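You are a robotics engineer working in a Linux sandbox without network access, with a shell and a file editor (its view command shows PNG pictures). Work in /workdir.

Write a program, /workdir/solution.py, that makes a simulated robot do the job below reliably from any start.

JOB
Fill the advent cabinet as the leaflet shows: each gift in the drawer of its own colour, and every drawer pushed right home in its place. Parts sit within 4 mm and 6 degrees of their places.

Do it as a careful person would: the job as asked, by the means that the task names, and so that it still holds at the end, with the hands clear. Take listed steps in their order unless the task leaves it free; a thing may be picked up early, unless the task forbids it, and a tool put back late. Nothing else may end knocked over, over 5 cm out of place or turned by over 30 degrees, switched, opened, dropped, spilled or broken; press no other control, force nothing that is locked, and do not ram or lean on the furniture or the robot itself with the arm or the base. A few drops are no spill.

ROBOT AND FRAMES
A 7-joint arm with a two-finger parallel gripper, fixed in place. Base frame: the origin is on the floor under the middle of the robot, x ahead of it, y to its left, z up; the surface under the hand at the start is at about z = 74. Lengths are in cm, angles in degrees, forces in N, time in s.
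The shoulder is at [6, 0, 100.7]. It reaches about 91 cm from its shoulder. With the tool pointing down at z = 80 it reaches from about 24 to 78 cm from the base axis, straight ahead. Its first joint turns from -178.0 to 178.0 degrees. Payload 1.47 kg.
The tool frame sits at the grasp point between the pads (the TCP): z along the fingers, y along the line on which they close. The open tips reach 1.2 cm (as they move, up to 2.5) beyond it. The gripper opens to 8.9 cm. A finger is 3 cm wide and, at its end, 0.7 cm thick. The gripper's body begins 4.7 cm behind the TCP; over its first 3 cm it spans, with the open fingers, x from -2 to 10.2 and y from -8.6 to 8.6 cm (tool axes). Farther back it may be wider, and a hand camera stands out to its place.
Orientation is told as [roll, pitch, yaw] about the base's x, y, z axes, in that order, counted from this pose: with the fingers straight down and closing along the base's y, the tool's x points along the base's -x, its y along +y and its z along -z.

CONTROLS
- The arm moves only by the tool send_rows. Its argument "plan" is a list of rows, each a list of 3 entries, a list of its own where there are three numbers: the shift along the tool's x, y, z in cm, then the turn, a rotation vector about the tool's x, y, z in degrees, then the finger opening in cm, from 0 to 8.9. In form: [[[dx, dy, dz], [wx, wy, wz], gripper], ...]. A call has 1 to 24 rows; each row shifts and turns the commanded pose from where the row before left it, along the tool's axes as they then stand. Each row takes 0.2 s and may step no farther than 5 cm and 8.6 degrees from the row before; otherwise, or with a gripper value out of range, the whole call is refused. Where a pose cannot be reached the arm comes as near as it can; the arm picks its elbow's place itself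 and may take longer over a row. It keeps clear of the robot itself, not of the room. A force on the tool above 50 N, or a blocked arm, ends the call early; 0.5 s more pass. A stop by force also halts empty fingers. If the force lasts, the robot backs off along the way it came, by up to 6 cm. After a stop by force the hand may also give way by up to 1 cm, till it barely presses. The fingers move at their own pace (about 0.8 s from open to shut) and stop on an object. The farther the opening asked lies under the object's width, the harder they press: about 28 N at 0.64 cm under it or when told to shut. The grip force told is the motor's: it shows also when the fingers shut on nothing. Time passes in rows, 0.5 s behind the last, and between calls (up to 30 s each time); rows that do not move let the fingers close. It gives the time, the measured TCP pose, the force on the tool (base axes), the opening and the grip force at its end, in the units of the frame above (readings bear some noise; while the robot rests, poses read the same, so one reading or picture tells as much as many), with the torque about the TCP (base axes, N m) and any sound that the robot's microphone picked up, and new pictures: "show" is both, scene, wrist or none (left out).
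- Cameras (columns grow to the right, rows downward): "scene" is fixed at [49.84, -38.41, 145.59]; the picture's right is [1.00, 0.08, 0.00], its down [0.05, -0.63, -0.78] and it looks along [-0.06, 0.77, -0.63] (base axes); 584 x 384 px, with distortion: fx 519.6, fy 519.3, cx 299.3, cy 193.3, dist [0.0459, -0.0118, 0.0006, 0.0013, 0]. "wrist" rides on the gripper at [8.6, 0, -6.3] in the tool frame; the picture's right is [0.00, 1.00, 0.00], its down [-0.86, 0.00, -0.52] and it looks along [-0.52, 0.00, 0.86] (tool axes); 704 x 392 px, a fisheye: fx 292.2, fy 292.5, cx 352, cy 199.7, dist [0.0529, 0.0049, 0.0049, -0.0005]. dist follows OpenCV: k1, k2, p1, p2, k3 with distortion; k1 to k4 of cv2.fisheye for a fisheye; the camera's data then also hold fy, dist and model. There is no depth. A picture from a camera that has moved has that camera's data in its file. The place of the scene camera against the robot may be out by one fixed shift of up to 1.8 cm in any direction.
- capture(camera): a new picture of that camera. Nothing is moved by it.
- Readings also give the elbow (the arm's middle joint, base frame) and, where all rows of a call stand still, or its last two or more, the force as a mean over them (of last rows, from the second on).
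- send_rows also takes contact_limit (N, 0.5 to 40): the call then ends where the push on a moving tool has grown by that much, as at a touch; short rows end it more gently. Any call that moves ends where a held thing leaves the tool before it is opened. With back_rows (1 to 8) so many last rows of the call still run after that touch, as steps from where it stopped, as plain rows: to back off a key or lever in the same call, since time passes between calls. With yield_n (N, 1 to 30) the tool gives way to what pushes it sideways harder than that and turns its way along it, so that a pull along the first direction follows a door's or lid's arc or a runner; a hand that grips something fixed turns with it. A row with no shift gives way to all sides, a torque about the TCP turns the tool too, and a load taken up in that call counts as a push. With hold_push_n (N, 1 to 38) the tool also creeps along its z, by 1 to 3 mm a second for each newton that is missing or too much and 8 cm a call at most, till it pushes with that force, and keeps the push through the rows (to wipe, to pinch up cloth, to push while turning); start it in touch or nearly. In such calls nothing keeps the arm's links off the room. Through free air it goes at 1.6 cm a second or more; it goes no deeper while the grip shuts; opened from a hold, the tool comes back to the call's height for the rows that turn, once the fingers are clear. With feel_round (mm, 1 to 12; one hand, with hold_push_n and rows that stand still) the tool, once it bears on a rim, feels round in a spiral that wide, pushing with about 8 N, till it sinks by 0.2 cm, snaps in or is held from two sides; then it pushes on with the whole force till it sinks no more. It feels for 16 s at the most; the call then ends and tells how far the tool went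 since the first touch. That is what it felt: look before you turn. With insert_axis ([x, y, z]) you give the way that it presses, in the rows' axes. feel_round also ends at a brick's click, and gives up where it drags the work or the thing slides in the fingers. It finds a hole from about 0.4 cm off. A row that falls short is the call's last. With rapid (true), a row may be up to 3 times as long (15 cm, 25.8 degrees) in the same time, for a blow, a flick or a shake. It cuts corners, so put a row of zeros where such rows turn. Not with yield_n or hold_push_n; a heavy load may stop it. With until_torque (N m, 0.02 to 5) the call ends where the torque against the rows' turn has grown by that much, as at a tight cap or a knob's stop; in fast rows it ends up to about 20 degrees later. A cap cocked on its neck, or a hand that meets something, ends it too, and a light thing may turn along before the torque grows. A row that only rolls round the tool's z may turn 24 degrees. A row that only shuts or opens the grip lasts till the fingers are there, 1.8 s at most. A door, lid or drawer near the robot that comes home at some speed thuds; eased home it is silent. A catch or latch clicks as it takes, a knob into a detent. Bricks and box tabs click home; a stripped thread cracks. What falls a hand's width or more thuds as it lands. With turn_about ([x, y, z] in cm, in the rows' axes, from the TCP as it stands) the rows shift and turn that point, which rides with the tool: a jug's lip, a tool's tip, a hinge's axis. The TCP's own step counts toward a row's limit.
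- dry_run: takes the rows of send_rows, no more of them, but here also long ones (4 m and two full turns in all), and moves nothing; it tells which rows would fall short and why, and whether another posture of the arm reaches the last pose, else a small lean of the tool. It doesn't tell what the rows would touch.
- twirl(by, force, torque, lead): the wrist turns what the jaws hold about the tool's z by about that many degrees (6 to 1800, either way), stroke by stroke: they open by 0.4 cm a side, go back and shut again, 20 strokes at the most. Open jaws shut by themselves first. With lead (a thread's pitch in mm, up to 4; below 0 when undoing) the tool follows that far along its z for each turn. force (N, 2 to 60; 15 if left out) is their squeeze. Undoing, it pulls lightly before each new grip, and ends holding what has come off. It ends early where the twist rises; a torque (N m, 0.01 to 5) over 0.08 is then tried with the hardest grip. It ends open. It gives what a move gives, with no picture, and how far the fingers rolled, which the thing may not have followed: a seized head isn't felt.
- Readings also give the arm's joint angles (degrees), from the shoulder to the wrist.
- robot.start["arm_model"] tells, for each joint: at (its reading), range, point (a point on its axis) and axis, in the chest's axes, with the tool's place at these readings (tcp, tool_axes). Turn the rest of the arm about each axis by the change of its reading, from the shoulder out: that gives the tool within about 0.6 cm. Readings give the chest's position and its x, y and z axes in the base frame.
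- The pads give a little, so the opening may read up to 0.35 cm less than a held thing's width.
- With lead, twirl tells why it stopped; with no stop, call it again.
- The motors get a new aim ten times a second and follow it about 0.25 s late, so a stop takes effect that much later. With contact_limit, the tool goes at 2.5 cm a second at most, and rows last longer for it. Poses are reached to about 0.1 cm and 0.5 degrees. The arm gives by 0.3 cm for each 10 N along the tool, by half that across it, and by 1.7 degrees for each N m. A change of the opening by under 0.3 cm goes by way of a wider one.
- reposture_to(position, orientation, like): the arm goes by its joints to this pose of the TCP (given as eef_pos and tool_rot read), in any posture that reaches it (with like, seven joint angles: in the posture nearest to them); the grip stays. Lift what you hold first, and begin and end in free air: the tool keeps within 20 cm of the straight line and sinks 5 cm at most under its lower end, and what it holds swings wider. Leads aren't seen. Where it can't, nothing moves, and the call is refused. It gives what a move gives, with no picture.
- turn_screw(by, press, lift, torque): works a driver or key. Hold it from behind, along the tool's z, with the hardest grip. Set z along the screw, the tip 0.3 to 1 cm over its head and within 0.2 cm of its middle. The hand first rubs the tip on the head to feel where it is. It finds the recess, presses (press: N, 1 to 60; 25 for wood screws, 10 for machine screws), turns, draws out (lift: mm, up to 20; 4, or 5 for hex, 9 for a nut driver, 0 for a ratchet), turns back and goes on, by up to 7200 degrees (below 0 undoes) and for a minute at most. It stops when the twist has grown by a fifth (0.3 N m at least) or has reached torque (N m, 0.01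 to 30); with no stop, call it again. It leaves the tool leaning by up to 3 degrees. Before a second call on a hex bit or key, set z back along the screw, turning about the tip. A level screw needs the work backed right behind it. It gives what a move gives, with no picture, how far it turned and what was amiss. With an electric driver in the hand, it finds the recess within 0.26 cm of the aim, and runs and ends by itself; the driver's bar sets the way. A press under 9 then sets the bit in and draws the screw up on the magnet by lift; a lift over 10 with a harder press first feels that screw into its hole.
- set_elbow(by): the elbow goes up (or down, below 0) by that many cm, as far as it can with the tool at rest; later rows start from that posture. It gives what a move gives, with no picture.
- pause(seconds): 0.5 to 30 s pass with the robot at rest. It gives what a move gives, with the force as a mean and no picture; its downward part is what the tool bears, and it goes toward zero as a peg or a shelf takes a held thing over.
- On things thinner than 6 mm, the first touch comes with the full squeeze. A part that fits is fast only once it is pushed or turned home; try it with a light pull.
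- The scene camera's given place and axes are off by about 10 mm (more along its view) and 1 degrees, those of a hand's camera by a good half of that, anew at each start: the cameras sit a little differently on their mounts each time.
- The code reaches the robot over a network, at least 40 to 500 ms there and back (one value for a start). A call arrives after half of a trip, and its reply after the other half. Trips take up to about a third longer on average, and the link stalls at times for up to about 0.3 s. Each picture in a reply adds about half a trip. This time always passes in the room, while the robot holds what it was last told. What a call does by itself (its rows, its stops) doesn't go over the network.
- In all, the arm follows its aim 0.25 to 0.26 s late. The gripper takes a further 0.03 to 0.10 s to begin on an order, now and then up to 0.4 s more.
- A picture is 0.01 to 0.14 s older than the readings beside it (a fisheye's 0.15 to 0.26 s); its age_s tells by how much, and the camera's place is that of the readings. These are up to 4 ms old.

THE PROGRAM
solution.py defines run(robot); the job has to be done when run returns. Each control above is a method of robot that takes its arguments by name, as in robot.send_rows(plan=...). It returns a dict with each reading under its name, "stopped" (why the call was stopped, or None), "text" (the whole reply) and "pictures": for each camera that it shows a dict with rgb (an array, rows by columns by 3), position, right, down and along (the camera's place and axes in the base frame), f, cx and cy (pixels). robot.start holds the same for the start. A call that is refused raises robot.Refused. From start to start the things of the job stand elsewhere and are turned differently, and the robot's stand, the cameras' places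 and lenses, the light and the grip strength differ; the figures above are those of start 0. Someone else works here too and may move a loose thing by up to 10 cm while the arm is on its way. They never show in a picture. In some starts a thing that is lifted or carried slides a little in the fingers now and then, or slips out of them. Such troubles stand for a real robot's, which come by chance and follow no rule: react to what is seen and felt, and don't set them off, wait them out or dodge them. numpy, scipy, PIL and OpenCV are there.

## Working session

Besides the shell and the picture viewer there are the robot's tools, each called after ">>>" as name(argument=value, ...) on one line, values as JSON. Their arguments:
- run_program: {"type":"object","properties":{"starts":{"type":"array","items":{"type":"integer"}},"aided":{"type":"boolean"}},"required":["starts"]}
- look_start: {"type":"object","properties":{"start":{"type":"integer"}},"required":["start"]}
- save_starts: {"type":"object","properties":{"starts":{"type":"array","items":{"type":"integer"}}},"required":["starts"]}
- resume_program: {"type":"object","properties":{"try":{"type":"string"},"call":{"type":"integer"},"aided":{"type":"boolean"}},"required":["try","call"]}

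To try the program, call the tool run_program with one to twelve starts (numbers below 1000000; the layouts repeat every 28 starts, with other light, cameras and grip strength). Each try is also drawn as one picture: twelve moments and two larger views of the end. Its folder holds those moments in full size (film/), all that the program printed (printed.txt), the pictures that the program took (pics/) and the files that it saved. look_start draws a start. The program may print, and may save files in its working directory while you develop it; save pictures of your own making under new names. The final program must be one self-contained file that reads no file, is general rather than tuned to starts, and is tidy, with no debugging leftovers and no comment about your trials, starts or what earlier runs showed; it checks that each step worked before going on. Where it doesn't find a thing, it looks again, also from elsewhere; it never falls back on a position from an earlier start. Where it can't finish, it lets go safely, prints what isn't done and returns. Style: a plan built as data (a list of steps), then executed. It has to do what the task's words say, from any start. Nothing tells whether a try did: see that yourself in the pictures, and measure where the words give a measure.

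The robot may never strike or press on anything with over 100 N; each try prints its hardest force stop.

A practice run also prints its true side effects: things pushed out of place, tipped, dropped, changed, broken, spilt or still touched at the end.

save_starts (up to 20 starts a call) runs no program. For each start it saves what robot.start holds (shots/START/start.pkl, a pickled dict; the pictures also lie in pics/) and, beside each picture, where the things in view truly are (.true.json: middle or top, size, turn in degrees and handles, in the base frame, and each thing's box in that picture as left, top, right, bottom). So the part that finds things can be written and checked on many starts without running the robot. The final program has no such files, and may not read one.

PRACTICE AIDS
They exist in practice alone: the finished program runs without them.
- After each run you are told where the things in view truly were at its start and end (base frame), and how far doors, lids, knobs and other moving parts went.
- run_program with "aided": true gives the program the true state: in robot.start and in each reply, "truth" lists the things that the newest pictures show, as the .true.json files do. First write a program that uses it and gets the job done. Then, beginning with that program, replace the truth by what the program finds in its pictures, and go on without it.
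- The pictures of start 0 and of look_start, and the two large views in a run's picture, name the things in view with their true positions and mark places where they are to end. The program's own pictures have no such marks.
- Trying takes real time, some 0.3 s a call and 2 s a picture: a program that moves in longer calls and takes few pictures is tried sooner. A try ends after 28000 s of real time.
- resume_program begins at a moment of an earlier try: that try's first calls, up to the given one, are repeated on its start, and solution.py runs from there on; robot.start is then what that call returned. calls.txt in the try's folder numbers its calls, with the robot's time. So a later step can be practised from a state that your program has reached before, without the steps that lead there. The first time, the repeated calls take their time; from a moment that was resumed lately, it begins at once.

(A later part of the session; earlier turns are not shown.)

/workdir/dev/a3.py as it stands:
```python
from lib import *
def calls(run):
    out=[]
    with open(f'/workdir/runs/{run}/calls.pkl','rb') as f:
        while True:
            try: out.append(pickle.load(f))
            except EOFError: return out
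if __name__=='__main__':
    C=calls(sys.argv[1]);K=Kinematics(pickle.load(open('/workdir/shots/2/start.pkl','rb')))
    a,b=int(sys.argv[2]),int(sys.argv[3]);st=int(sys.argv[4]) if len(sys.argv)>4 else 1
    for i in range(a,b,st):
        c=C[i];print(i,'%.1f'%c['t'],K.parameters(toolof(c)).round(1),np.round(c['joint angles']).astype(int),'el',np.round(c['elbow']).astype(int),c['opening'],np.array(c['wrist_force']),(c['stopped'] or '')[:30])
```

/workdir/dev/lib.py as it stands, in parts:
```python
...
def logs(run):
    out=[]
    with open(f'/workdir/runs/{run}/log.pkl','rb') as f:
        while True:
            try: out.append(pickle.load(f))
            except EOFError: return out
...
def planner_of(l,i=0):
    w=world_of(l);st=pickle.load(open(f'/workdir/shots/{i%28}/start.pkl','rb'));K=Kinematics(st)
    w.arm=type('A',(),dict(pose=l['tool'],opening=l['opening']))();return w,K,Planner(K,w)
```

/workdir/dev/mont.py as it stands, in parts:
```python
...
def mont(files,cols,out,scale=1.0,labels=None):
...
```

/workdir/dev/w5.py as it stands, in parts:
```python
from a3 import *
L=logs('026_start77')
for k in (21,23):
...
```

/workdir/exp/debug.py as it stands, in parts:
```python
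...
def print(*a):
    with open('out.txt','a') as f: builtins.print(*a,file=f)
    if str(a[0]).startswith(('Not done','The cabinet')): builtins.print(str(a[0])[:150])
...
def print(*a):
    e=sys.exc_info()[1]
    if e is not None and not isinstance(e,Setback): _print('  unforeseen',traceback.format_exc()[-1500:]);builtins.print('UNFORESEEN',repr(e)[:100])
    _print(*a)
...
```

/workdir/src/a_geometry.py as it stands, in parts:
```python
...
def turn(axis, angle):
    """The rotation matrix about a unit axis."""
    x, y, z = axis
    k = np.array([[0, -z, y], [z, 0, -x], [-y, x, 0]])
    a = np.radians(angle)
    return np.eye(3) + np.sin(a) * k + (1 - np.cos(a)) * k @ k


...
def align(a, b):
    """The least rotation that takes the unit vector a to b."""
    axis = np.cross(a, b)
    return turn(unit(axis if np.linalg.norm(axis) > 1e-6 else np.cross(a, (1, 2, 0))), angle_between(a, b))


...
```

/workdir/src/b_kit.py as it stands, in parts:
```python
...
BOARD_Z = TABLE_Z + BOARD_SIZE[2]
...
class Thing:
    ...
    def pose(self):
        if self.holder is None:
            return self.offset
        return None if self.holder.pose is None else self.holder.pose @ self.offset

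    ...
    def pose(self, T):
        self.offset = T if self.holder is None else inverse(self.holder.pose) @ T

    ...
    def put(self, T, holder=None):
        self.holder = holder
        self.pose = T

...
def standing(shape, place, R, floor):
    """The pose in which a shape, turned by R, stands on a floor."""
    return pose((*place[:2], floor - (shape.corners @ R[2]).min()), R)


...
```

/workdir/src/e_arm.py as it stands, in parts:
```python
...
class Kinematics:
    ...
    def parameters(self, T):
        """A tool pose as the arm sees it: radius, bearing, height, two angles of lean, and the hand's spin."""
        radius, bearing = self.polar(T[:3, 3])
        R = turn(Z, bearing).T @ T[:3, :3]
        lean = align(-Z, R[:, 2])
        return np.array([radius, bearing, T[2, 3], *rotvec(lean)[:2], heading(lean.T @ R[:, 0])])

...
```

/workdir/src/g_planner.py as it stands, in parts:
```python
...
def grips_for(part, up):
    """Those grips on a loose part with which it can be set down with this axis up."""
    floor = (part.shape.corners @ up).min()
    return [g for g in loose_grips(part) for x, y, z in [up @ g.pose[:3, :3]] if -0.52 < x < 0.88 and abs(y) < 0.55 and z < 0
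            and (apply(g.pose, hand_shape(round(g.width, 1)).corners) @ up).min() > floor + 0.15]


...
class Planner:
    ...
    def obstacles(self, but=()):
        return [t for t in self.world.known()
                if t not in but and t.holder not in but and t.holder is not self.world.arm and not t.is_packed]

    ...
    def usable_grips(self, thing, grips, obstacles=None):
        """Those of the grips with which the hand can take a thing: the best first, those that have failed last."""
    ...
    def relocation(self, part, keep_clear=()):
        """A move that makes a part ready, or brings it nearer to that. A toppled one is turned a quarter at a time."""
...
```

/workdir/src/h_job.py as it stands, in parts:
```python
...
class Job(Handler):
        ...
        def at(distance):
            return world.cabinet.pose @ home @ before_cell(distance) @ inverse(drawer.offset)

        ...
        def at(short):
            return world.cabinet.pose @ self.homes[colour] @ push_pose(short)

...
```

>>> run_program(starts=[100,101,102,103,104,105,106,107,108,109,110,111])

```text
start 100: the program ran to its end; ended at 1411 s after 530 calls; force stops 0; side effects: none; picture: runs/027_start100/film.png
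truly, at the start (base frame, cm): advent cabinet middle [28.7, 68.6, 83.0], turned 153.0 degrees; red drawer middle [9.1, 69.4, 76.7], turned 32.0 degrees; red ribbon reel middle [5.5, 41.4, 74.9], turned 179.0 degrees; green drawer middle [25.1, 33.6, 76.7], turned 97.0 degrees; green ink cube middle [-5.3, 50.2, 74.9], turned -148.0 degrees; yellow drawer middle [39.4, 34.4, 76.7], turned -118.0 degrees; yellow glitter pot middle [24.4, 44.1, 75.9], turned 87.0 degrees; blue drawer middle [-7.7, 61.4, 76.7], turned -36.0 degrees; blue tiny parcel middle [27.6, 52.7, 75.8], turned 67.0 degrees; pink drawer middle [32.0, 26.1, 76.7], turned -45.0 degrees; pink ink cube middle [52.7, 35.4, 74.9], turned 117.0 degrees; teal drawer middle [1.6, 78.3, 76.5], turned -23.0 degrees; teal glitter pot middle [11.5, 43.1, 75.9], turned -78.0 degrees; orange drawer middle [11.8, 55.8, 76.7], turned 47.0 degrees; orange tiny parcel middle [-2.5, 57.3, 75.8], turned -43.0 degrees; purple drawer middle [33.1, 41.2, 76.7], turned -22.0 degrees
truly, at the end (base frame, cm): advent cabinet middle [29.2, 51.9, 83.5], turned -45.0 degrees; red drawer middle [22.2, 56.2, 84.5], turned -45.0 degrees; green drawer middle [26.0, 52.5, 84.5], turned -44.0 degrees; yellow drawer middle [29.9, 48.7, 84.5], turned -45.0 degrees; blue drawer middle [33.7, 45.0, 84.5], turned -45.0 degrees; pink drawer middle [22.2, 56.3, 80.3], turned -45.0 degrees; teal drawer middle [26.0, 52.5, 80.3], turned -45.0 degrees; orange drawer middle [29.8, 48.8, 80.3], turned -45.0 degrees; purple drawer middle [33.7, 45.0, 80.3], turned -44.0 degrees; black project board middle [19.4, 50.6, 74.4], turned -45.0 degrees
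find the things
stand the cabinet on the board
put the red gift into its drawer
centre the red gift
slide the red drawer into its cell
push the red drawer home
put the green gift into its drawer
centre the green gift
slide the green drawer into its cell
push the green drawer home
put the yellow gift into its drawer
centre the yellow gift
slide the yellow drawer into its cell
push the yellow drawer home
put the blue gift into its drawer
centre the blue gift
slide the blue drawer into its cell
push the blue drawer home
put the pink gift into its drawer
  the pink gift can't be gripped as it lies
put the pink gift into its drawer
centre the pink gift
slide the pink drawer into its cell
push the pink drawer home
put the teal gift into its drawer
centre the teal gift
slide the teal drawer into its cell
push the teal drawer home
put the orange gift into its drawer
centre the orange gift
slide the orange drawer into its cell
push the orange drawer home
put the purple gift into its drawer
centre the purple gift
slide the purple drawer into its cell
push the purple drawer home
check the cabinet
The cabinet is filled.

start 101: the program ran to its end; ended at 1462 s after 548 calls; force stops 0; side effects: none; picture: runs/027_start101/film.png
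truly, at the start (base frame, cm): advent cabinet middle [40.6, 57.6, 83.5], turned -45.0 degrees; red drawer middle [19.5, 61.6, 76.7], turned -38.0 degrees; red ribbon reel middle [24.0, 54.2, 75.8], turned -178.0 degrees; green drawer middle [42.8, 32.8, 76.7], turned 153.0 degrees; green ink cube middle [36.8, 47.0, 75.8], turned 18.0 degrees; yellow drawer middle [55.4, 35.3, 76.7], turned -45.0 degrees; blue drawer middle [9.7, 67.8, 76.7], turned 176.0 degrees; blue tiny parcel middle [29.2, 44.3, 75.8], turned -140.0 degrees; pink drawer middle [49.8, 24.8, 76.7], turned -46.0 degrees; teal drawer middle [20.6, 75.5, 76.7], turned 154.0 degrees; teal glitter pot middle [15.5, 43.3, 75.2], turned -41.0 degrees; orange drawer middle [10.5, 53.5, 76.7], turned -30.0 degrees; orange tiny parcel middle [34.0, 51.5, 75.8], turned -138.0 degrees; purple drawer middle [48.8, 40.6, 76.7], turned -134.0 degrees; purple ribbon reel middle [24.0, 69.9, 75.8], turned -67.0 degrees; black project board middle [33.6, 50.6, 74.4], turned -45.0 degrees
truly, at the end (base frame, cm): advent cabinet middle [30.4, 68.6, 83.5], turned -45.0 degrees; red drawer middle [23.6, 73.0, 84.5], turned -45.0 degrees; green drawer middle [27.3, 69.2, 84.5], turned -45.0 degrees; yellow drawer middle [31.1, 65.4, 84.5], turned -45.0 degrees; blue drawer middle [34.8, 61.7, 84.5], turned -45.0 degrees; pink drawer middle [23.5, 73.0, 80.3], turned -45.0 degrees; teal drawer middle [27.3, 69.2, 80.3], turned -45.0 degrees; orange drawer middle [31.0, 65.5, 80.3], turned -45.0 degrees; purple drawer middle [34.8, 61.7, 80.3], turned -45.0 degrees; black project board middle [33.6, 50.6, 74.4], turned -45.0 degrees
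find the things
stand the cabinet on the board
put the red gift into its drawer
centre the red gift
slide the red drawer into its cell
push the red drawer home
put the green gift into its drawer
centre the green gift
slide the green drawer into its cell
push the green drawer home
put the yellow gift into its drawer
centre the yellow gift
slide the yellow drawer into its cell
push the yellow drawer home
put the blue gift into its drawer
centre the blue gift
slide the blue drawer into its cell
  the purple gift is no longer where it was
slide the blue drawer into its cell
push the blue drawer home
put the pink gift into its drawer
centre the pink gift
slide the pink drawer into its cell
push the pink drawer home
put the teal gift into its drawer
  the teal gift slipped out of the fingers
put the teal gift into its drawer
centre the teal gift
slide the teal drawer into its cell
push the teal drawer home
put the orange gift into its drawer
centre the orange gift
slide the orange drawer into its cell
push the orange drawer home
put the purple gift into its drawer
centre the purple gift
slide the purple drawer into its cell
push the purple drawer home
check the cabinet
The cabinet is filled.

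start 102: the program ran to its end; ended at 1201 s after 495 calls; force stops 0; side effects: none; picture: runs/027_start102/film.png
truly, at the start (base frame, cm): advent cabinet middle [26.5, 57.6, 83.5], turned -45.0 degrees; red drawer middle [16.2, 55.6, 76.7], turned 55.0 degrees; red ribbon reel middle [11.5, 63.5, 75.8], turned -100.0 degrees; green drawer middle [22.0, 29.5, 76.7], turned 155.0 degrees; green ink cube middle [24.9, 48.6, 75.8], turned 121.0 degrees; yellow drawer middle [41.3, 32.4, 76.7], turned -140.0 degrees; yellow glitter pot middle [16.3, 71.4, 75.9], turned -77.0 degrees; blue drawer middle [-8.2, 63.3, 76.7], turned 116.0 degrees; blue tiny parcel middle [11.4, 32.7, 74.9], turned -103.0 degrees; pink drawer middle [29.9, 23.7, 76.7], turned -148.0 degrees; pink ink cube middle [37.6, 66.6, 74.9], turned -98.0 degrees; teal drawer middle [2.5, 66.2, 76.7], turned 133.0 degrees; teal glitter pot middle [16.1, 41.0, 75.9], turned -143.0 degrees; orange drawer middle [-5.0, 51.9, 76.4], turned 32.0 degrees; orange tiny parcel middle [36.9, 18.4, 74.9], turned 27.0 degrees; purple drawer middle [33.6, 40.1, 76.7], turned 97.0 degrees
truly, at the end (base frame, cm): advent cabinet middle [26.5, 57.6, 83.5], turned -45.0 degrees; red drawer middle [19.6, 62.1, 84.5], turned -45.0 degrees; green drawer middle [23.3, 58.3, 84.5], turned -45.0 degrees; yellow drawer middle [27.1, 54.5, 84.5], turned -45.0 degrees; blue drawer middle [30.9, 50.7, 84.5], turned -45.0 degrees; pink drawer middle [19.7, 62.1, 80.3], turned -45.0 degrees; teal drawer middle [23.4, 58.3, 80.3], turned -45.0 degrees; orange drawer middle [27.2, 54.5, 80.3], turned -45.0 degrees; purple drawer middle [30.9, 50.8, 80.3], turned -45.0 degrees; black project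 board middle [19.4, 50.6, 74.4], turned -45.0 degrees
find the things
stand the cabinet on the board
put the red gift into its drawer
centre the red gift
slide the red drawer into its cell
push the red drawer home
put the green gift into its drawer
centre the green gift
slide the green drawer into its cell
push the green drawer home
put the yellow gift into its drawer
centre the yellow gift
slide the yellow drawer into its cell
push the yellow drawer home
put the blue gift into its drawer
centre the blue gift
slide the blue drawer into its cell
push the blue drawer home
put the pink gift into its drawer
centre the pink gift
slide the pink drawer into its cell
push the pink drawer home
put the teal gift into its drawer
centre the teal gift
slide the teal drawer into its cell
push the teal drawer home
put the orange gift into its drawer
  the fingers didn't close squarely on the orange gift
put the orange gift into its drawer
centre the orange gift
slide the orange drawer into its cell
push the orange drawer home
put the purple gift into its drawer
centre the purple gift
slide the purple drawer into its cell
push the purple drawer home
check the cabinet
The cabinet is filled.

start 103: the program ran to its end; ended at 1221 s after 555 calls; force stops 0; side effects: none; picture: runs/027_start103/film.png
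truly, at the start (base frame, cm): advent cabinet middle [33.6, 50.5, 83.5], turned -45.0 degrees; red drawer middle [7.2, 59.9, 76.7], turned 48.0 degrees; red ribbon reel middle [30.8, 39.7, 75.8], turned 16.0 degrees; green drawer middle [35.4, 28.2, 76.7], turned -134.0 degrees; green ink cube middle [17.2, 30.3, 75.4], turned 44.0 degrees; yellow drawer middle [48.3, 28.2, 76.7], turned -45.0 degrees; yellow glitter pot middle [24.8, 20.1, 75.0], turned 37.0 degrees; blue drawer middle [-4.2, 59.7, 76.3], turned 125.0 degrees; blue tiny parcel middle [23.2, 67.2, 75.8], turned 14.0 degrees; pink drawer middle [35.2, 12.9, 76.7], turned -48.0 degrees; pink ink cube middle [21.6, 23.3, 74.9], turned 51.0 degrees; teal drawer middle [9.1, 69.8, 76.8], turned 39.0 degrees; teal glitter pot middle [15.2, 36.0, 75.9], turned -140.0 degrees; orange drawer middle [3.5, 43.6, 76.5], turned -86.0 degrees; orange tiny parcel middle [24.1, 33.0, 75.8], turned 9.0 degrees; purple drawer middle [40.7, 34.5, 76.7], turned 146.0 degrees
truly, at the end (base frame, cm): advent cabinet middle [33.8, 50.8, 83.5], turned -46.0 degrees; red drawer middle [26.9, 55.3, 84.5], turned -46.0 degrees; green drawer middle [30.7, 51.4, 84.5], turned -46.0 degrees; yellow drawer middle [34.3, 47.6, 84.5], turned -46.0 degrees; blue drawer middle [38.0, 43.8, 84.5], turned -46.0 degrees; pink drawer middle [26.9, 55.4, 80.3], turned -46.0 degrees; teal drawer middle [30.7, 51.5, 80.3], turned -46.0 degrees; orange drawer middle [34.4, 47.6, 80.3], turned -46.0 degrees; purple drawer middle [38.0, 43.8, 80.3], turned -46.0 degrees; black project board middle [26.5, 43.5, 74.4], turned -45.0 degrees
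find the things
stand the cabinet on the board
put the red gift into its drawer
centre the red gift
slide the red drawer into its cell
push the red drawer home
push the red drawer home
put the green gift into its drawer
centre the green gift
centre the green gift
slide the green drawer into its cell
push the green drawer home
put the yellow gift into its drawer
centre the yellow gift
slide the yellow drawer into its cell
push the yellow drawer home
put the blue gift into its drawer
centre the blue gift
slide the blue drawer into its cell
push the blue drawer home
put the pink gift into its drawer
centre the pink gift
slide the pink drawer into its cell
push the pink drawer home
put the teal gift into its drawer
centre the teal gift
slide the teal drawer into its cell
push the teal drawer home
put the orange gift into its drawer
centre the orange gift
slide the orange drawer into its cell
push the orange drawer home
put the purple gift into its drawer
centre the purple gift
slide the purple drawer into its cell
push the purple drawer home
check the cabinet
The cabinet is filled.

start 104: the program ran to its end; ended at 1199 s after 501 calls; force stops 0; side effects: none; picture: runs/027_start104/film.png
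truly, at the start (base frame, cm): advent cabinet middle [51.0, 51.7, 83.1], turned 74.0 degrees; red drawer middle [27.9, 51.6, 76.7], turned -167.0 degrees; red ribbon reel middle [31.5, 38.2, 75.8], turned 55.0 degrees; green drawer middle [43.6, 21.6, 76.7], turned -45.0 degrees; green ink cube middle [61.5, 13.7, 74.9], turned -52.0 degrees; yellow drawer middle [58.9, 24.7, 76.7], turned -45.0 degrees; yellow glitter pot middle [39.5, 28.8, 75.9], turned 135.0 degrees; blue drawer middle [12.4, 56.3, 76.7], turned -13.0 degrees; blue tiny parcel middle [43.7, 32.4, 75.8], turned -52.0 degrees; pink drawer middle [51.2, 18.1, 76.7], turned 56.0 degrees; pink ink cube middle [57.1, 35.8, 75.8], turned 85.0 degrees; teal drawer middle [19.8, 72.9, 75.8], turned 140.0 degrees; teal glitter pot middle [34.9, 21.2, 75.9], turned 58.0 degrees; orange drawer middle [21.4, 43.1, 76.7], turned 52.0 degrees; orange tiny parcel middle [37.3, 58.2, 75.8], turned -48.0 degrees; purple drawer middle [52.8, 30.8, 76.7], turned -45.0 degrees
truly, at the end (base frame, cm): advent cabinet middle [44.6, 47.4, 83.5], turned -45.0 degrees; red drawer middle [37.6, 51.8, 84.5], turned -45.0 degrees; green drawer middle [41.5, 48.0, 84.5], turned -45.0 degrees; yellow drawer middle [45.3, 44.3, 84.5], turned -45.0 degrees; blue drawer middle [49.1, 40.6, 84.5], turned -45.0 degrees; pink drawer middle [37.6, 51.9, 80.3], turned -45.0 degrees; teal drawer middle [41.5, 48.1, 80.3], turned -45.0 degrees; orange drawer middle [45.3, 44.3, 80.3], turned -45.0 degrees; purple drawer middle [49.1, 40.5, 80.3], turned -45.0 degrees; black project board middle [37.1, 40.0, 74.4], turned -45.0 degrees
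find the things
stand the cabinet on the board
put the red gift into its drawer
centre the red gift
slide the red drawer into its cell
push the red drawer home
put the green gift into its drawer
centre the green gift
slide the green drawer into its cell
push the green drawer home
put the yellow gift into its drawer
centre the yellow gift
slide the yellow drawer into its cell
push the yellow drawer home
put the blue gift into its drawer
centre the blue gift
slide the blue drawer into its cell
push the blue drawer home
put the pink gift into its drawer
  the purple drawer slipped out of the fingers
put the pink gift into its drawer
centre the pink gift
slide the pink drawer into its cell
push the pink drawer home
put the teal gift into its drawer
  the teal drawer slipped out of the fingers
put the teal gift into its drawer
  the teal gift slipped out of the fingers
put the teal gift into its drawer
centre the teal gift
slide the teal drawer into its cell
push the teal drawer home
put the orange gift into its drawer
centre the orange gift
slide the orange drawer into its cell
push the orange drawer home
put the purple gift into its drawer
  the purple gift can't be gripped as it lies
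put the purple gift into its drawer
centre the purple gift
slide the purple drawer into its cell
push the purple drawer home
check the cabinet
The cabinet is filled.

start 105: the program ran to its end; ended at 2691 s after 860 calls; force stops 0; side effects: none; picture: runs/027_start105/film.png
truly, at the start (base frame, cm): advent cabinet middle [33.0, 54.4, 83.5], turned 0.0 degrees; red drawer middle [10.5, 50.0, 76.7], turned 81.0 degrees; red ribbon reel middle [40.0, 44.5, 75.8], turned -1.0 degrees; green drawer middle [50.6, 32.5, 76.7], turned -17.0 degrees; green ink cube middle [25.6, 38.8, 75.8], turned 39.0 degrees; yellow drawer middle [59.4, 42.9, 76.7], turned 25.0 degrees; yellow glitter pot middle [3.1, 52.1, 75.9], turned -10.0 degrees; blue drawer middle [4.7, 30.0, 76.7], turned -41.0 degrees; blue tiny parcel middle [32.9, 43.3, 75.8], turned 54.0 degrees; pink drawer middle [60.0, 29.4, 76.7], turned 44.0 degrees; pink ink cube middle [23.6, 46.5, 75.8], turned 69.0 degrees; teal drawer middle [-1.0, 42.4, 76.0], turned 76.0 degrees; teal glitter pot middle [31.8, 64.3, 75.0], turned -156.0 degrees; orange drawer middle [22.8, 30.7, 76.7], turned 170.0 degrees; orange tiny parcel middle [68.2, 35.1, 74.9], turned 150.0 degrees; purple drawer middle [50.5, 49.1, 76.7], turned 0.0 degrees
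truly, at the end (base frame, cm): advent cabinet middle [36.1, 54.9, 83.5], turned 0.0 degrees; red drawer middle [13.5, 48.1, 76.7], turned -130.0 degrees; red ribbon reel middle [14.3, 57.6, 75.8], turned 32.0 degrees; green drawer middle [33.3, 53.1, 84.5], turned 0.0 degrees; yellow drawer middle [38.7, 53.1, 84.5], turned 0.0 degrees; blue drawer middle [44.1, 53.1, 84.5], turned 0.0 degrees; pink drawer middle [28.1, 53.1, 80.3], turned 0.0 degrees; teal drawer middle [33.4, 53.1, 80.3], turned 0.0 degrees; orange drawer middle [38.8, 53.1, 80.3], turned 0.0 degrees; purple drawer middle [44.1, 53.1, 80.3], turned 0.0 degrees; black project board middle [33.0, 44.5, 74.4], turned 0.0 degrees
find the things
stand the cabinet on the board
put the red gift into its drawer
  the red gift slipped out of the fingers
put the red gift into its drawer
  the red gift can't be gripped as it lies
put the red gift into its drawer
  the red gift won't stand where it can be used
put the red gift into its drawer
  the red gift won't stand where it can be used
put the red gift into its drawer
  the red gift won't stand where it can be used
put the red gift into its drawer
  the red gift won't stand where it can be used
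put the red gift into its drawer
  the red gift won't stand where it can be used
put the red gift into its drawer
  the red gift slipped out of the fingers
put the green gift into its drawer
centre the green gift
slide the green drawer into its cell
push the green drawer home
put the yellow gift into its drawer
centre the yellow gift
slide the yellow drawer into its cell
push the yellow drawer home
put the blue gift into its drawer
centre the blue gift
slide the blue drawer into its cell
push the blue drawer home
put the pink gift into its drawer
centre the pink gift
slide the pink drawer into its cell
push the pink drawer home
put the teal gift into its drawer
centre the teal gift
slide the teal drawer into its cell
  the teal drawer slipped out of the fingers
put the teal gift into its drawer
centre the teal gift
slide the teal drawer into its cell
push the teal drawer home
put the orange gift into its drawer
centre the orange gift
slide the orange drawer into its cell
push the orange drawer home
put the purple gift into its drawer
centre the purple gift
slide the purple drawer into its cell
push the purple drawer home
check the cabinet
Not done: put the red gift into its drawer; centre the red gift; slide the red drawer into its cell; push the red drawer home

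start 106: the program ran to its end; ended at 1288 s after 520 calls; force stops 0; side effects: none; picture: runs/027_start106/film.png
truly, at the start (base frame, cm): advent cabinet middle [47.9, 48.8, 83.1], turned 76.0 degrees; red drawer middle [23.1, 51.8, 76.7], turned 130.0 degrees; red ribbon reel middle [30.8, 39.2, 75.8], turned -26.0 degrees; green drawer middle [40.0, 18.1, 76.7], turned -45.0 degrees; green ink cube middle [14.6, 45.3, 75.8], turned 179.0 degrees; yellow drawer middle [54.6, 16.7, 76.7], turned -88.0 degrees; yellow glitter pot middle [41.1, 27.8, 75.9], turned 178.0 degrees; blue drawer middle [9.1, 49.0, 76.7], turned -45.0 degrees; blue tiny parcel middle [5.2, 54.3, 74.9], turned 16.0 degrees; pink drawer middle [42.3, 7.6, 76.7], turned 111.0 degrees; pink ink cube middle [57.4, 7.8, 74.9], turned 91.0 degrees; teal drawer middle [13.1, 61.9, 76.4], turned -171.0 degrees; teal glitter pot middle [8.3, 36.1, 75.2], turned -45.0 degrees; orange drawer middle [21.8, 38.1, 76.7], turned -105.0 degrees; orange tiny parcel middle [31.7, 14.8, 74.9], turned 135.0 degrees; purple drawer middle [52.0, 31.8, 76.7], turned 46.0 degrees
truly, at the end (base frame, cm): advent cabinet middle [41.0, 43.7, 83.5], turned -45.0 degrees; red drawer middle [34.1, 48.1, 84.5], turned -45.0 degrees; green drawer middle [37.9, 44.4, 84.5], turned -45.0 degrees; yellow drawer middle [41.7, 40.6, 84.5], turned -45.0 degrees; blue drawer middle [45.5, 36.8, 84.5], turned -45.0 degrees; pink drawer middle [34.1, 48.1, 80.3], turned -45.0 degrees; teal drawer middle [38.0, 44.3, 80.3], turned -45.0 degrees; orange drawer middle [41.7, 40.6, 80.3], turned -45.0 degrees; purple drawer middle [45.5, 36.8, 80.3], turned -45.0 degrees; black project board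 middle [33.6, 36.4, 74.4], turned -45.0 degrees
find the things
stand the cabinet on the board
  the purple drawer slipped out of the fingers
stand the cabinet on the board
  the purple drawer slipped out of the fingers
stand the cabinet on the board
put the red gift into its drawer
centre the red gift
slide the red drawer into its cell
push the red drawer home
put the green gift into its drawer
centre the green gift
slide the green drawer into its cell
push the green drawer home
put the yellow gift into its drawer
centre the yellow gift
slide the yellow drawer into its cell
push the yellow drawer home
put the blue gift into its drawer
centre the blue gift
slide the blue drawer into its cell
  the blue drawer has slid in the fingers
slide the blue drawer into its cell
push the blue drawer home
put the pink gift into its drawer
centre the pink gift
slide the pink drawer into its cell
push the pink drawer home
put the teal gift into its drawer
centre the teal gift
slide the teal drawer into its cell
push the teal drawer home
put the orange gift into its drawer
centre the orange gift
slide the orange drawer into its cell
push the orange drawer home
put the purple gift into its drawer
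  the purple drawer touched down too early
put the purple gift into its drawer
centre the purple gift
slide the purple drawer into its cell
push the purple drawer home
check the cabinet
The cabinet is filled.

start 107: the program ran to its end; ended at 1298 s after 600 calls; force stops 0; side effects: none; picture: runs/027_start107/film.png
truly, at the start (base frame, cm): advent cabinet middle [49.8, 52.9, 83.3], turned 46.0 degrees; red drawer middle [30.3, 64.4, 76.7], turned -33.0 degrees; red ribbon reel middle [30.5, 40.3, 75.8], turned 120.0 degrees; green drawer middle [44.8, 31.8, 76.7], turned 43.0 degrees; green ink cube middle [58.5, 66.2, 74.9], turned 36.0 degrees; yellow drawer middle [64.4, 33.4, 76.7], turned -142.0 degrees; yellow glitter pot middle [8.2, 74.4, 75.0], turned 15.0 degrees; blue drawer middle [17.5, 61.8, 76.7], turned -44.0 degrees; blue tiny parcel middle [23.9, 43.4, 74.9], turned 50.0 degrees; pink drawer middle [51.6, 23.1, 76.7], turned -162.0 degrees; pink ink cube middle [21.8, 55.4, 75.8], turned -69.0 degrees; teal drawer middle [21.2, 74.9, 76.7], turned 159.0 degrees; teal glitter pot middle [34.0, 32.0, 75.0], turned -38.0 degrees; orange drawer middle [15.1, 52.4, 76.3], turned 40.0 degrees; orange tiny parcel middle [37.3, 59.9, 75.8], turned 174.0 degrees; purple drawer middle [56.3, 41.1, 76.7], turned -179.0 degrees
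truly, at the end (base frame, cm): advent cabinet middle [57.1, 41.9, 83.5], turned -45.0 degrees; red drawer middle [50.2, 46.4, 84.5], turned -45.0 degrees; green drawer middle [53.9, 42.6, 84.5], turned -45.0 degrees; yellow drawer middle [57.7, 38.8, 84.5], turned -45.0 degrees; blue drawer middle [61.6, 35.0, 84.5], turned -45.0 degrees; pink drawer middle [50.2, 46.4, 80.3], turned -45.0 degrees; teal drawer middle [54.0, 42.6, 80.3], turned -45.0 degrees; orange drawer middle [57.7, 38.9, 80.3], turned -45.0 degrees; purple drawer middle [61.6, 35.0, 80.3], turned -45.0 degrees; black project board middle [40.7, 50.6, 74.4], turned -45.0 degrees
find the things
stand the cabinet on the board
put the red gift into its drawer
  the red gift can't be gripped as it lies
put the red gift into its drawer
centre the red gift
slide the red drawer into its cell
push the red drawer home
put the green gift into its drawer
centre the green gift
slide the green drawer into its cell
push the green drawer home
put the yellow gift into its drawer
centre the yellow gift
centre the yellow gift
slide the yellow drawer into its cell
push the yellow drawer home
put the blue gift into its drawer
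centre the blue gift
slide the blue drawer into its cell
push the blue drawer home
put the pink gift into its drawer
centre the pink gift
slide the pink drawer into its cell
push the pink drawer home
put the teal gift into its drawer
  the teal drawer slipped out of the fingers
put the teal gift into its drawer
centre the teal gift
slide the teal drawer into its cell
push the teal drawer home
put the orange gift into its drawer
centre the orange gift
slide the orange drawer into its cell
push the orange drawer home
put the purple gift into its drawer
  the purple gift slipped out of the fingers
put the purple gift into its drawer
centre the purple gift
slide the purple drawer into its cell
push the purple drawer home
check the cabinet
The cabinet is filled.

start 108: the program ran to its end; ended at 1384 s after 616 calls; force stops 0; side effects: none; picture: runs/027_start108/film.png
truly, at the start (base frame, cm): advent cabinet middle [45.7, 56.6, 83.1], turned 30.0 degrees; red drawer middle [23.6, 58.9, 76.7], turned 69.0 degrees; red ribbon reel middle [32.1, 47.7, 75.8], turned 15.0 degrees; green drawer middle [39.5, 37.4, 76.7], turned -128.0 degrees; green ink cube middle [25.7, 25.3, 74.9], turned 46.0 degrees; yellow drawer middle [56.5, 30.1, 76.7], turned -53.0 degrees; yellow glitter pot middle [18.0, 38.1, 75.9], turned -72.0 degrees; blue drawer middle [4.1, 74.0, 75.8], turned -157.0 degrees; blue tiny parcel middle [11.7, 44.3, 75.8], turned 39.0 degrees; pink drawer middle [43.4, 21.0, 76.7], turned 61.0 degrees; pink ink cube middle [29.5, 66.7, 75.8], turned -73.0 degrees; teal drawer middle [13.0, 66.9, 76.7], turned 71.0 degrees; teal glitter pot middle [7.5, 53.0, 75.9], turned 154.0 degrees; orange drawer middle [16.5, 53.4,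 76.7], turned -131.0 degrees; orange tiny parcel middle [31.7, 25.0, 75.8], turned 14.0 degrees; purple drawer middle [49.2, 34.4, 76.7], turned -45.0 degrees
truly, at the end (base frame, cm): advent cabinet middle [41.3, 51.3, 83.5], turned -43.0 degrees; red drawer middle [34.2, 55.4, 84.5], turned -43.0 degrees; green drawer middle [38.2, 51.8, 84.5], turned -43.0 degrees; yellow drawer middle [42.1, 48.1, 84.5], turned -43.0 degrees; blue drawer middle [46.0, 44.5, 84.5], turned -44.0 degrees; pink drawer middle [34.3, 55.5, 80.3], turned -43.0 degrees; teal drawer middle [38.2, 51.8, 80.3], turned -43.0 degrees; orange drawer middle [42.2, 48.2, 80.3], turned -43.0 degrees; purple drawer middle [46.0, 44.6, 80.3], turned -43.0 degrees; black project board middle [33.6, 43.5, 74.4], turned -45.0 degrees
find the things
stand the cabinet on the board
put the red gift into its drawer
centre the red gift
slide the red drawer into its cell
push the red drawer home
put the green gift into its drawer
centre the green gift
slide the green drawer into its cell
push the green drawer home
put the yellow gift into its drawer
centre the yellow gift
slide the yellow drawer into its cell
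push the yellow drawer home
put the blue gift into its drawer
centre the blue gift
slide the blue drawer into its cell
push the blue drawer home
push the blue drawer home
stand the cabinet on the board
put the pink gift into its drawer
centre the pink gift
slide the pink drawer into its cell
  the pink gift has slid in its drawer
centre the pink gift
slide the pink drawer into its cell
push the pink drawer home
put the teal gift into its drawer
  the teal drawer slipped out of the fingers
put the teal gift into its drawer
centre the teal gift
slide the teal drawer into its cell
push the teal drawer home
put the orange gift into its drawer
centre the orange gift
slide the orange drawer into its cell
push the orange drawer home
put the purple gift into its drawer
  the purple gift has slid in the fingers
put the purple gift into its drawer
centre the purple gift
slide the purple drawer into its cell
push the purple drawer home
check the cabinet
The cabinet is filled.

start 109: the program ran to its end; ended at 1307 s after 568 calls; force stops 0; side effects: none; picture: runs/027_start109/film.png
truly, at the start (base frame, cm): advent cabinet middle [40.6, 50.5, 83.5], turned -45.0 degrees; red drawer middle [26.1, 60.6, 76.7], turned -5.0 degrees; red ribbon reel middle [28.3, 51.6, 75.8], turned -74.0 degrees; green drawer middle [33.9, 29.5, 76.7], turned -109.0 degrees; green ink cube middle [61.4, 35.3, 75.8], turned 41.0 degrees; yellow drawer middle [54.6, 23.2, 76.7], turned -154.0 degrees; yellow glitter pot middle [8.1, 64.8, 75.0], turned 84.0 degrees; blue drawer middle [4.4, 56.2, 76.7], turned 37.0 degrees; blue tiny parcel middle [31.7, 43.3, 75.8], turned -8.0 degrees; pink drawer middle [43.4, 13.4, 76.7], turned -158.0 degrees; pink ink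 cube middle [34.7, 39.8, 75.8], turned -156.0 degrees; teal drawer middle [17.9, 66.3, 76.7], turned 87.0 degrees; teal glitter pot middle [26.6, 24.7, 75.0], turned 79.0 degrees; orange drawer middle [17.2, 50.5, 76.7], turned -169.0 degrees; orange tiny parcel middle [20.0, 33.1, 74.9], turned 140.0 degrees; purple drawer middle [49.2, 34.4, 76.7], turned -45.0 degrees
truly, at the end (base frame, cm): advent cabinet middle [40.7, 50.5, 83.5], turned -45.0 degrees; red drawer middle [33.8, 54.8, 84.5], turned -45.0 degrees; green drawer middle [37.6, 51.1, 84.5], turned -45.0 degrees; yellow drawer middle [41.3, 47.4, 84.5], turned -45.0 degrees; blue drawer middle [45.2, 43.5, 84.5], turned -45.0 degrees; pink drawer middle [33.8, 54.8, 80.3], turned -45.0 degrees; teal drawer middle [37.5, 51.1, 80.3], turned -45.0 degrees; orange drawer middle [41.4, 47.3, 80.3], turned -45.0 degrees; purple drawer middle [45.2, 43.6, 80.3], turned -45.0 degrees; black project board middle [33.6, 43.5, 74.4], turned -45.0 degrees
find the things
stand the cabinet on the board
put the red gift into its drawer
centre the red gift
slide the red drawer into its cell
  the red gift has slid in its drawer
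centre the red gift
slide the red drawer into its cell
  the red gift has slid in its drawer
centre the red gift
slide the red drawer into its cell
push the red drawer home
put the green gift into its drawer
centre the green gift
slide the green drawer into its cell
push the green drawer home
put the yellow gift into its drawer
centre the yellow gift
slide the yellow drawer into its cell
push the yellow drawer home
put the blue gift into its drawer
centre the blue gift
slide the blue drawer into its cell
push the blue drawer home
put the pink gift into its drawer
centre the pink gift
slide the pink drawer into its cell
push the pink drawer home
put the teal gift into its drawer
centre the teal gift
  the teal drawer can't be gripped as it lies
centre the teal gift
slide the teal drawer into its cell
push the teal drawer home
put the orange gift into its drawer
centre the orange gift
slide the orange drawer into its cell
push the orange drawer home
put the purple gift into its drawer
centre the purple gift
slide the purple drawer into its cell
push the purple drawer home
check the cabinet
The cabinet is filled.

start 110: the program ran to its end; ended at 1464 s after 645 calls; force stops 0; side effects: none; picture: runs/027_start110/film.png
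truly, at the start (base frame, cm): advent cabinet middle [30.0, 54.1, 83.5], turned -45.0 degrees; red drawer middle [17.2, 53.5, 76.7], turned -43.0 degrees; red ribbon reel middle [51.6, 18.8, 74.9], turned 159.0 degrees; green drawer middle [29.9, 31.7, 76.7], turned -144.0 degrees; green ink cube middle [29.3, 15.9, 75.2], turned 51.0 degrees; yellow drawer middle [44.8, 31.7, 76.7], turned -45.0 degrees; yellow glitter pot middle [20.3, 70.4, 75.9], turned -17.0 degrees; blue drawer middle [-0.9, 63.2, 76.7], turned 166.0 degrees; blue tiny parcel middle [18.5, 44.9, 75.8], turned -178.0 degrees; pink drawer middle [35.6, 22.6, 76.7], turned -45.0 degrees; pink ink cube middle [21.9, 24.1, 74.9], turned -166.0 degrees; teal drawer middle [7.7, 68.8, 76.7], turned -45.0 degrees; teal glitter pot middle [18.1, 28.0, 75.0], turned -60.0 degrees; orange drawer middle [4.7, 53.5, 76.7], turned -45.0 degrees; orange tiny parcel middle [39.3, 61.1, 74.9], turned 138.0 degrees; purple drawer middle [38.6, 37.9, 76.7], turned -45.0 degrees
truly, at the end (base frame, cm): advent cabinet middle [30.3, 54.3, 83.5], turned -47.0 degrees; red drawer middle [23.6, 59.0, 84.5], turned -47.0 degrees; green drawer middle [27.2, 55.1, 84.5], turned -47.0 degrees; yellow drawer middle [30.9, 51.1, 84.5], turned -47.0 degrees; blue drawer middle [34.5, 47.3, 84.5], turned -47.0 degrees; pink drawer middle [23.5, 59.0, 80.3], turned -47.0 degrees; teal drawer middle [27.2, 55.1, 80.3], turned -47.0 degrees; orange drawer middle [30.9, 51.2, 80.3], turned -47.0 degrees; purple drawer middle [34.6, 47.3, 80.3], turned -47.0 degrees; black project board middle [23.0, 47.0, 74.4], turned -45.0 degrees
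find the things
stand the cabinet on the board
put the red gift into its drawer
centre the red gift
slide the red drawer into its cell
  the red gift has slid in its drawer
centre the red gift
slide the red drawer into its cell
  the red gift has slid in its drawer
centre the red gift
slide the red drawer into its cell
push the red drawer home
push the red drawer home
put the green gift into its drawer
centre the green gift
slide the green drawer into its cell
push the green drawer home
put the yellow gift into its drawer
  the fingers didn't close squarely on the yellow drawer
put the yellow gift into its drawer
centre the yellow gift
slide the yellow drawer into its cell
push the yellow drawer home
put the blue gift into its drawer
centre the blue gift
  the blue drawer can't be gripped as it lies
centre the blue gift
slide the blue drawer into its cell
push the blue drawer home
put the pink gift into its drawer
centre the pink gift
centre the pink gift
slide the pink drawer into its cell
push the pink drawer home
put the teal gift into its drawer
centre the teal gift
slide the teal drawer into its cell
push the teal drawer home
put the orange gift into its drawer
centre the orange gift
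slide the orange drawer into its cell
push the orange drawer home
put the purple gift into its drawer
centre the purple gift
slide the purple drawer into its cell
push the purple drawer home
check the cabinet
The cabinet is filled.

start 111: the program ran to its end; ended at 1153 s after 545 calls; force stops 0; side effects: none; picture: runs/027_start111/film.png
truly, at the start (base frame, cm): advent cabinet middle [44.2, 54.1, 83.5], turned -45.0 degrees; red drawer middle [27.5, 61.4, 76.7], turned 103.0 degrees; red ribbon reel middle [20.2, 56.6, 75.8], turned -68.0 degrees; green drawer middle [33.0, 28.8, 76.5], turned -113.0 degrees; green ink cube middle [27.6, 50.5, 75.8], turned -44.0 degrees; yellow drawer middle [61.1, 26.9, 76.7], turned 4.0 degrees; yellow glitter pot middle [35.6, 42.1, 75.9], turned -152.0 degrees; blue drawer middle [14.9, 61.6, 76.7], turned -45.0 degrees; blue tiny parcel middle [20.4, 39.7, 74.9], turned -25.0 degrees; pink drawer middle [49.7, 22.6, 76.7], turned -45.0 degrees; pink ink cube middle [43.6, 26.9, 75.8], turned 49.0 degrees; teal drawer middle [19.9, 70.9, 76.7], turned 2.0 degrees; teal glitter pot middle [33.8, 68.3, 75.9], turned -78.0 degrees; orange drawer middle [8.4, 52.1, 76.4], turned -143.0 degrees; orange tiny parcel middle [57.4, 17.5, 74.9], turned -7.0 degrees; purple drawer middle [52.8, 37.9, 76.7], turned -45.0 degrees
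truly, at the end (base frame, cm): advent cabinet middle [44.2, 54.1, 83.5], turned -45.0 degrees; red drawer middle [37.3, 58.5, 84.5], turned -45.0 degrees; green drawer middle [41.0, 54.7, 84.5], turned -45.0 degrees; yellow drawer middle [44.8, 50.9, 84.5], turned -45.0 degrees; blue drawer middle [48.7, 47.1, 84.5], turned -45.0 degrees; pink drawer middle [37.3, 58.5, 80.3], turned -45.0 degrees; teal drawer middle [41.0, 54.7, 80.3], turned -45.0 degrees; orange drawer middle [44.8, 51.0, 80.3], turned -45.0 degrees; purple drawer middle [48.6, 47.2, 80.3], turned -45.0 degrees; black project board middle [37.1, 47.0, 74.4], turned -45.0 degrees
find the things
stand the cabinet on the board
put the red gift into its drawer
centre the red gift
slide the red drawer into its cell
push the red drawer home
put the green gift into its drawer
centre the green gift
centre the green gift
slide the green drawer into its cell
push the green drawer home
put the yellow gift into its drawer
centre the yellow gift
slide the yellow drawer into its cell
push the yellow drawer home
put the blue gift into its drawer
centre the blue gift
slide the blue drawer into its cell
push the blue drawer home
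put the pink gift into its drawer
centre the pink gift
slide the pink drawer into its cell
push the pink drawer home
put the teal gift into its drawer
centre the teal gift
slide the teal drawer into its cell
push the teal drawer home
put the orange gift into its drawer
centre the orange gift
slide the orange drawer into its cell
push the orange drawer home
put the purple gift into its drawer
centre the purple gift
slide the purple drawer into its cell
push the purple drawer home
check the cabinet
The cabinet is filled.
```

```bash
cd /workdir; ls runs/027_start105/pics/*wrist.png | wc -l; cat runs/027_start105/pics/004_wrist.json | tr -d ' \n' | cut -c1-600; echo; ls runs/027_start105/pics | grep wrist.png | cut -c1-3 | tr '\n' ' '; cat dev/mont.py; sed -n '60,64p' runs/027_start105/calls.txt
```

```text
142
{"position":[35.27,35.12,113.32],"right":[0.7668,-0.6419,0.0023],"down":[-0.637,-0.7613,-0.1206],"along":[0.0792,0.091,-0.9927],"f":292.2,"cx":352.0,"cy":199.7,"fy":292.5,"dist":[0.0529,0.0049,0.0049,-0.0005],"model":"fisheye","age_s":0.223}

000 004 007 011 013 016 019 021 026 043 046 060 077 082 091 098 102 115 119 122 124 126 129 131 133 136 139 143 145 147 151 153 155 159 164 177 198 202 205 209 221 232 244 257 260 272 283 294 305 309 320 329 340 352 355 367 378 387 399 402 413 424 435 446 449 460 470 481 492 495 502 509 517 519 525 527 539 542 544 552 560 561 566 569 580 584 586 598 612 618 625 627 633 636 648 653 655 668 674 682 684 689 692 704 708 711 724 736 742 751 759 761 766 769 776 779 790 792 800 802 807 809 821 824 826 838 849 855 862 863 869 871 883 886 893 900 901 906 908 919 922 925 import cv2,numpy as np,sys
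def mont(files,cols,out,scale=1.0,labels=None):
    ims=[cv2.imread(f) if isinstance(f,str) else f for f in files]
    h=max(i.shape[0] for i in ims);w=max(i.shape[1] for i in ims)
    rows=(len(ims)+cols-1)//cols
    M=np.zeros((rows*h,cols*w,3),np.uint8)
    for k,i in enumerate(ims):
        i=i.copy()
        if labels: cv2.putText(i,str(labels[k]),(5,20),0,0.7,(0,0,255),2)
        M[k//cols*h:k//cols*h+i.shape[0],k%cols*w:k%cols*w+i.shape[1]]=i
    if scale!=1: M=cv2.resize(M,None,fx=scale,fy=scale,interpolation=cv2.INTER_AREA if scale<1 else cv2.INTER_CUBIC)
    cv2.imwrite(out,M)
60 175.4 s send_rows
61 178.2 s send_rows
62 179.1 s send_rows
63 181.6 s send_rows
64 186.0 s send_rows
```

```bash
cd /workdir/dev; cat > pm.py <<'E'
import sys,cv2,glob
from mont import mont
run=sys.argv[1];ids=eval(sys.argv[2]);sc=float(sys.argv[3]) if len(sys.argv)>3 else 1
ims=[cv2.imread(f'/workdir/runs/{run}/pics/{i:03d}_wrist.png')[130:330,252:452] for i in ids]
mont(ims,int(1300/(200*sc)),'/tmp/v.png',sc,ids)
E
python pm.py 027_start105 '[91,98,102,115,159,164,177,198,202,205,209,221,232,244,257,260,272,283,294,305,309,320,329,340,352,355,367,378,387,399]' 1.05
```

```text
(no output)
```

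View /tmp/v.png

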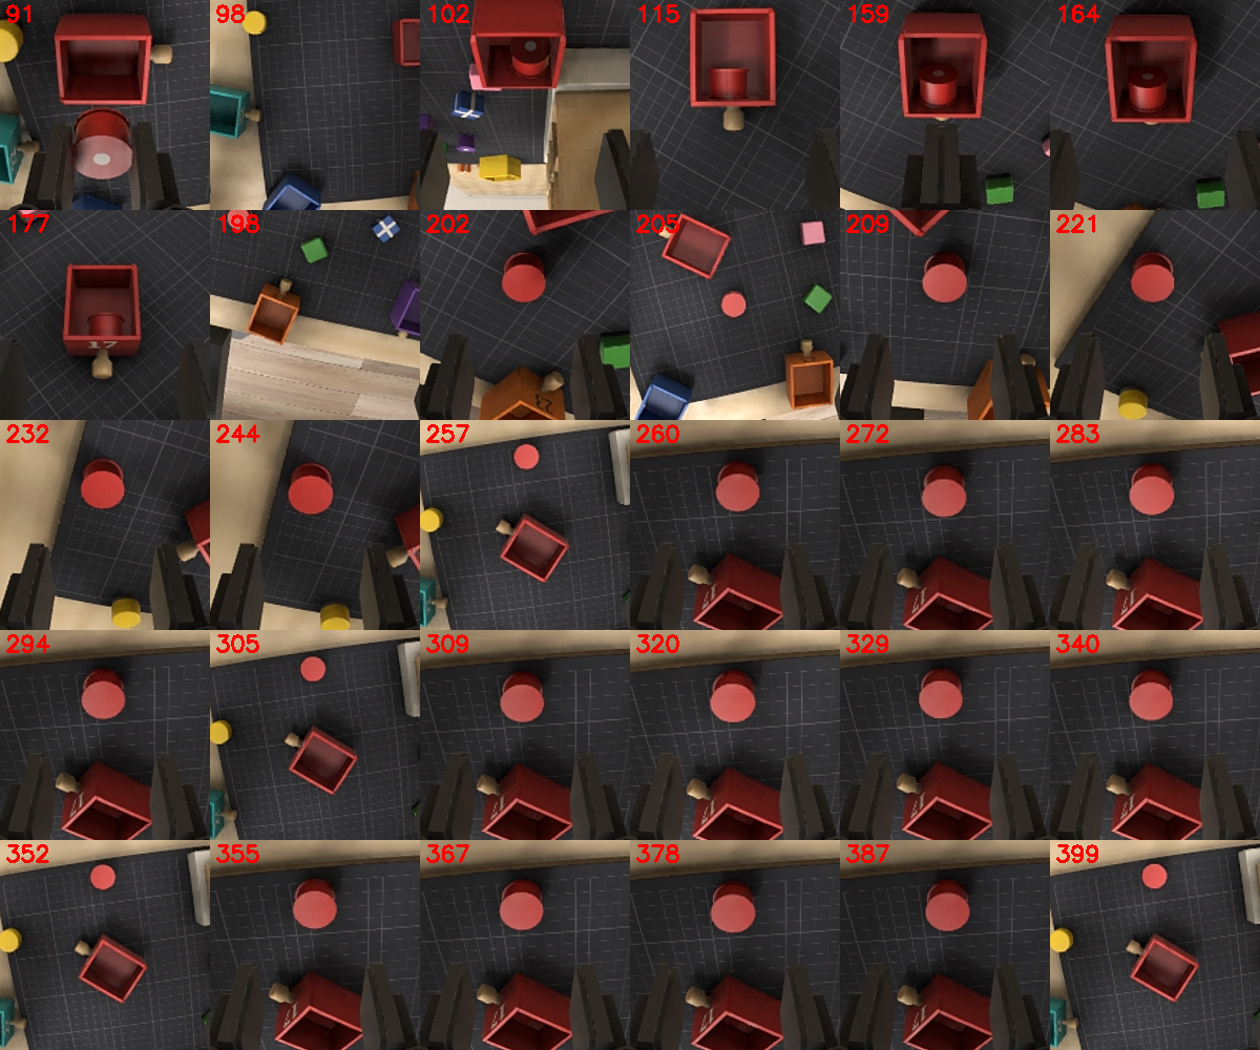

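```bash
cd /workdir/dev; cat > w7.py <<'E'
from a3 import *
L=logs('026_start77');l=L[15];w,K,P=planner_of(l,77)
for name in ('purple gift','teal gift','pink gift','blue gift'):
    g=w.N[name];old=g.pose
    for yaw in (0,17):
        g.put(standing(g.shape,(20,50),turn(Z,yaw)@turn(X,180),BOARD_Z))
        ob=P.obstacles([g])
        print(name,yaw,'n grips',[len(grips_for(g,turn(Z,a)@Y)) for a in range(0,360,30)],[len(list(P.usable_grips(g,grips_for(g,turn(Z,a)@Y)))) for a in range(0,360,30)])
        there=g.at(standing(g.shape,(20,50),align(Y,Z),BOARD_Z));print('   lying',len(grips_for(there,Z)))
        t=time.time();m=P.relocation(g);print('   ',m and (m.target[2,:3],K.parameters(g.pose@m.grip.pose).round(),K.parameters(m.target@m.grip.pose).round()),'%.1f'%(time.time()-t))
    g.put(old)
E
OMP_NUM_THREADS=1 timeout 500 python -u w7.py | cut -c1-220
```

```text
purple gift 0 n grips [4, 4, 4, 4, 4, 4, 4, 4, 4, 4, 4, 4] [0, 0, 2, 0, 2, 1, 0, 0, 0, 0, 0, 0]
   lying 6
    (array([-0.,  0., -1.]), array([ 52.,  74.,  78.,   0.,  -0., 106.]), array([58., 81., 78.,  0., -0., 37.])) 9.9
purple gift 17 n grips [4, 4, 4, 4, 4, 4, 4, 4, 4, 4, 4, 4] [0, 0, 1, 0, 0, 2, 0, 0, 0, 0, 0, 0]
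   lying 6
    (array([-0.,  0., -1.]), array([ 52.,  75.,  78., -15.,  -1.,  92.]), array([58., 81., 78., -2., 15.,  7.])) 6.9
teal gift 0 n grips [4, 4, 4, 4, 4, 4, 4, 4, 4, 4, 4, 4] [0, 0, 2, 0, 2, 1, 0, 0, 0, 0, 0, 0]
   lying 6
    (array([-0.,  0., -1.]), array([ 52.,  74.,  78.,   0.,  -0., 106.]), array([58., 81., 78.,  0., -0., 37.])) 8.9
teal gift 17 n grips [4, 4, 4, 4, 4, 4, 4, 4, 4, 4, 4, 4] [0, 0, 1, 0, 0, 2, 0, 0, 0, 0, 0, 0]
   lying 6
    (array([-0.,  0., -1.]), array([ 52.,  75.,  78., -15.,  -1.,  92.]), array([58., 81., 78., -2., 15.,  7.])) 6.5
pink gift 0 n grips [4, 2, 2, 4, 2, 2, 4, 2, 2, 4, 2, 2] [0, 0, 0, 0, 0, 0, 0, 0, 0, 0, 0, 0]
   lying 2
    (array([-0.,  0., -1.]), array([ 52.,  74.,  78.,   0.,  -0., 106.]), array([58., 81., 78.,  0., -0., 37.])) 0.4
pink gift 17 n grips [4, 2, 2, 4, 2, 2, 4, 2, 2, 4, 2, 2] [0, 0, 0, 0, 0, 0, 0, 0, 0, 0, 0, 0]
   lying 2
    (array([-0.,  0., -1.]), array([ 52.,  74.,  78.,   0.,  -0., 123.]), array([58., 81., 78.,  0., -0., 37.])) 0.3
blue gift 0 n grips [4, 0, 2, 4, 2, 0, 4, 0, 2, 4, 2, 0] [0, 0, 0, 0, 0, 0, 0, 0, 0, 0, 0, 0]
   lying 2
    (array([-0.,  0., -1.]), array([ 52.,  74.,  78.,   0.,  -0., 106.]), array([58., 81., 78.,  0., -0., 37.])) 0.3
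blue gift 17 n grips [4, 0, 2, 4, 2, 0, 4, 0, 2, 4, 2, 0] [0, 0, 0, 0, 0, 0, 0, 0, 0, 0, 0, 0]
   lying 2
    (array([-0.,  0., -1.]), array([ 51.,  74.,  78.,  25., -38.,  33.]), array([ 57.,  82.,  78., -36., -27., -54.])) 0.4
```

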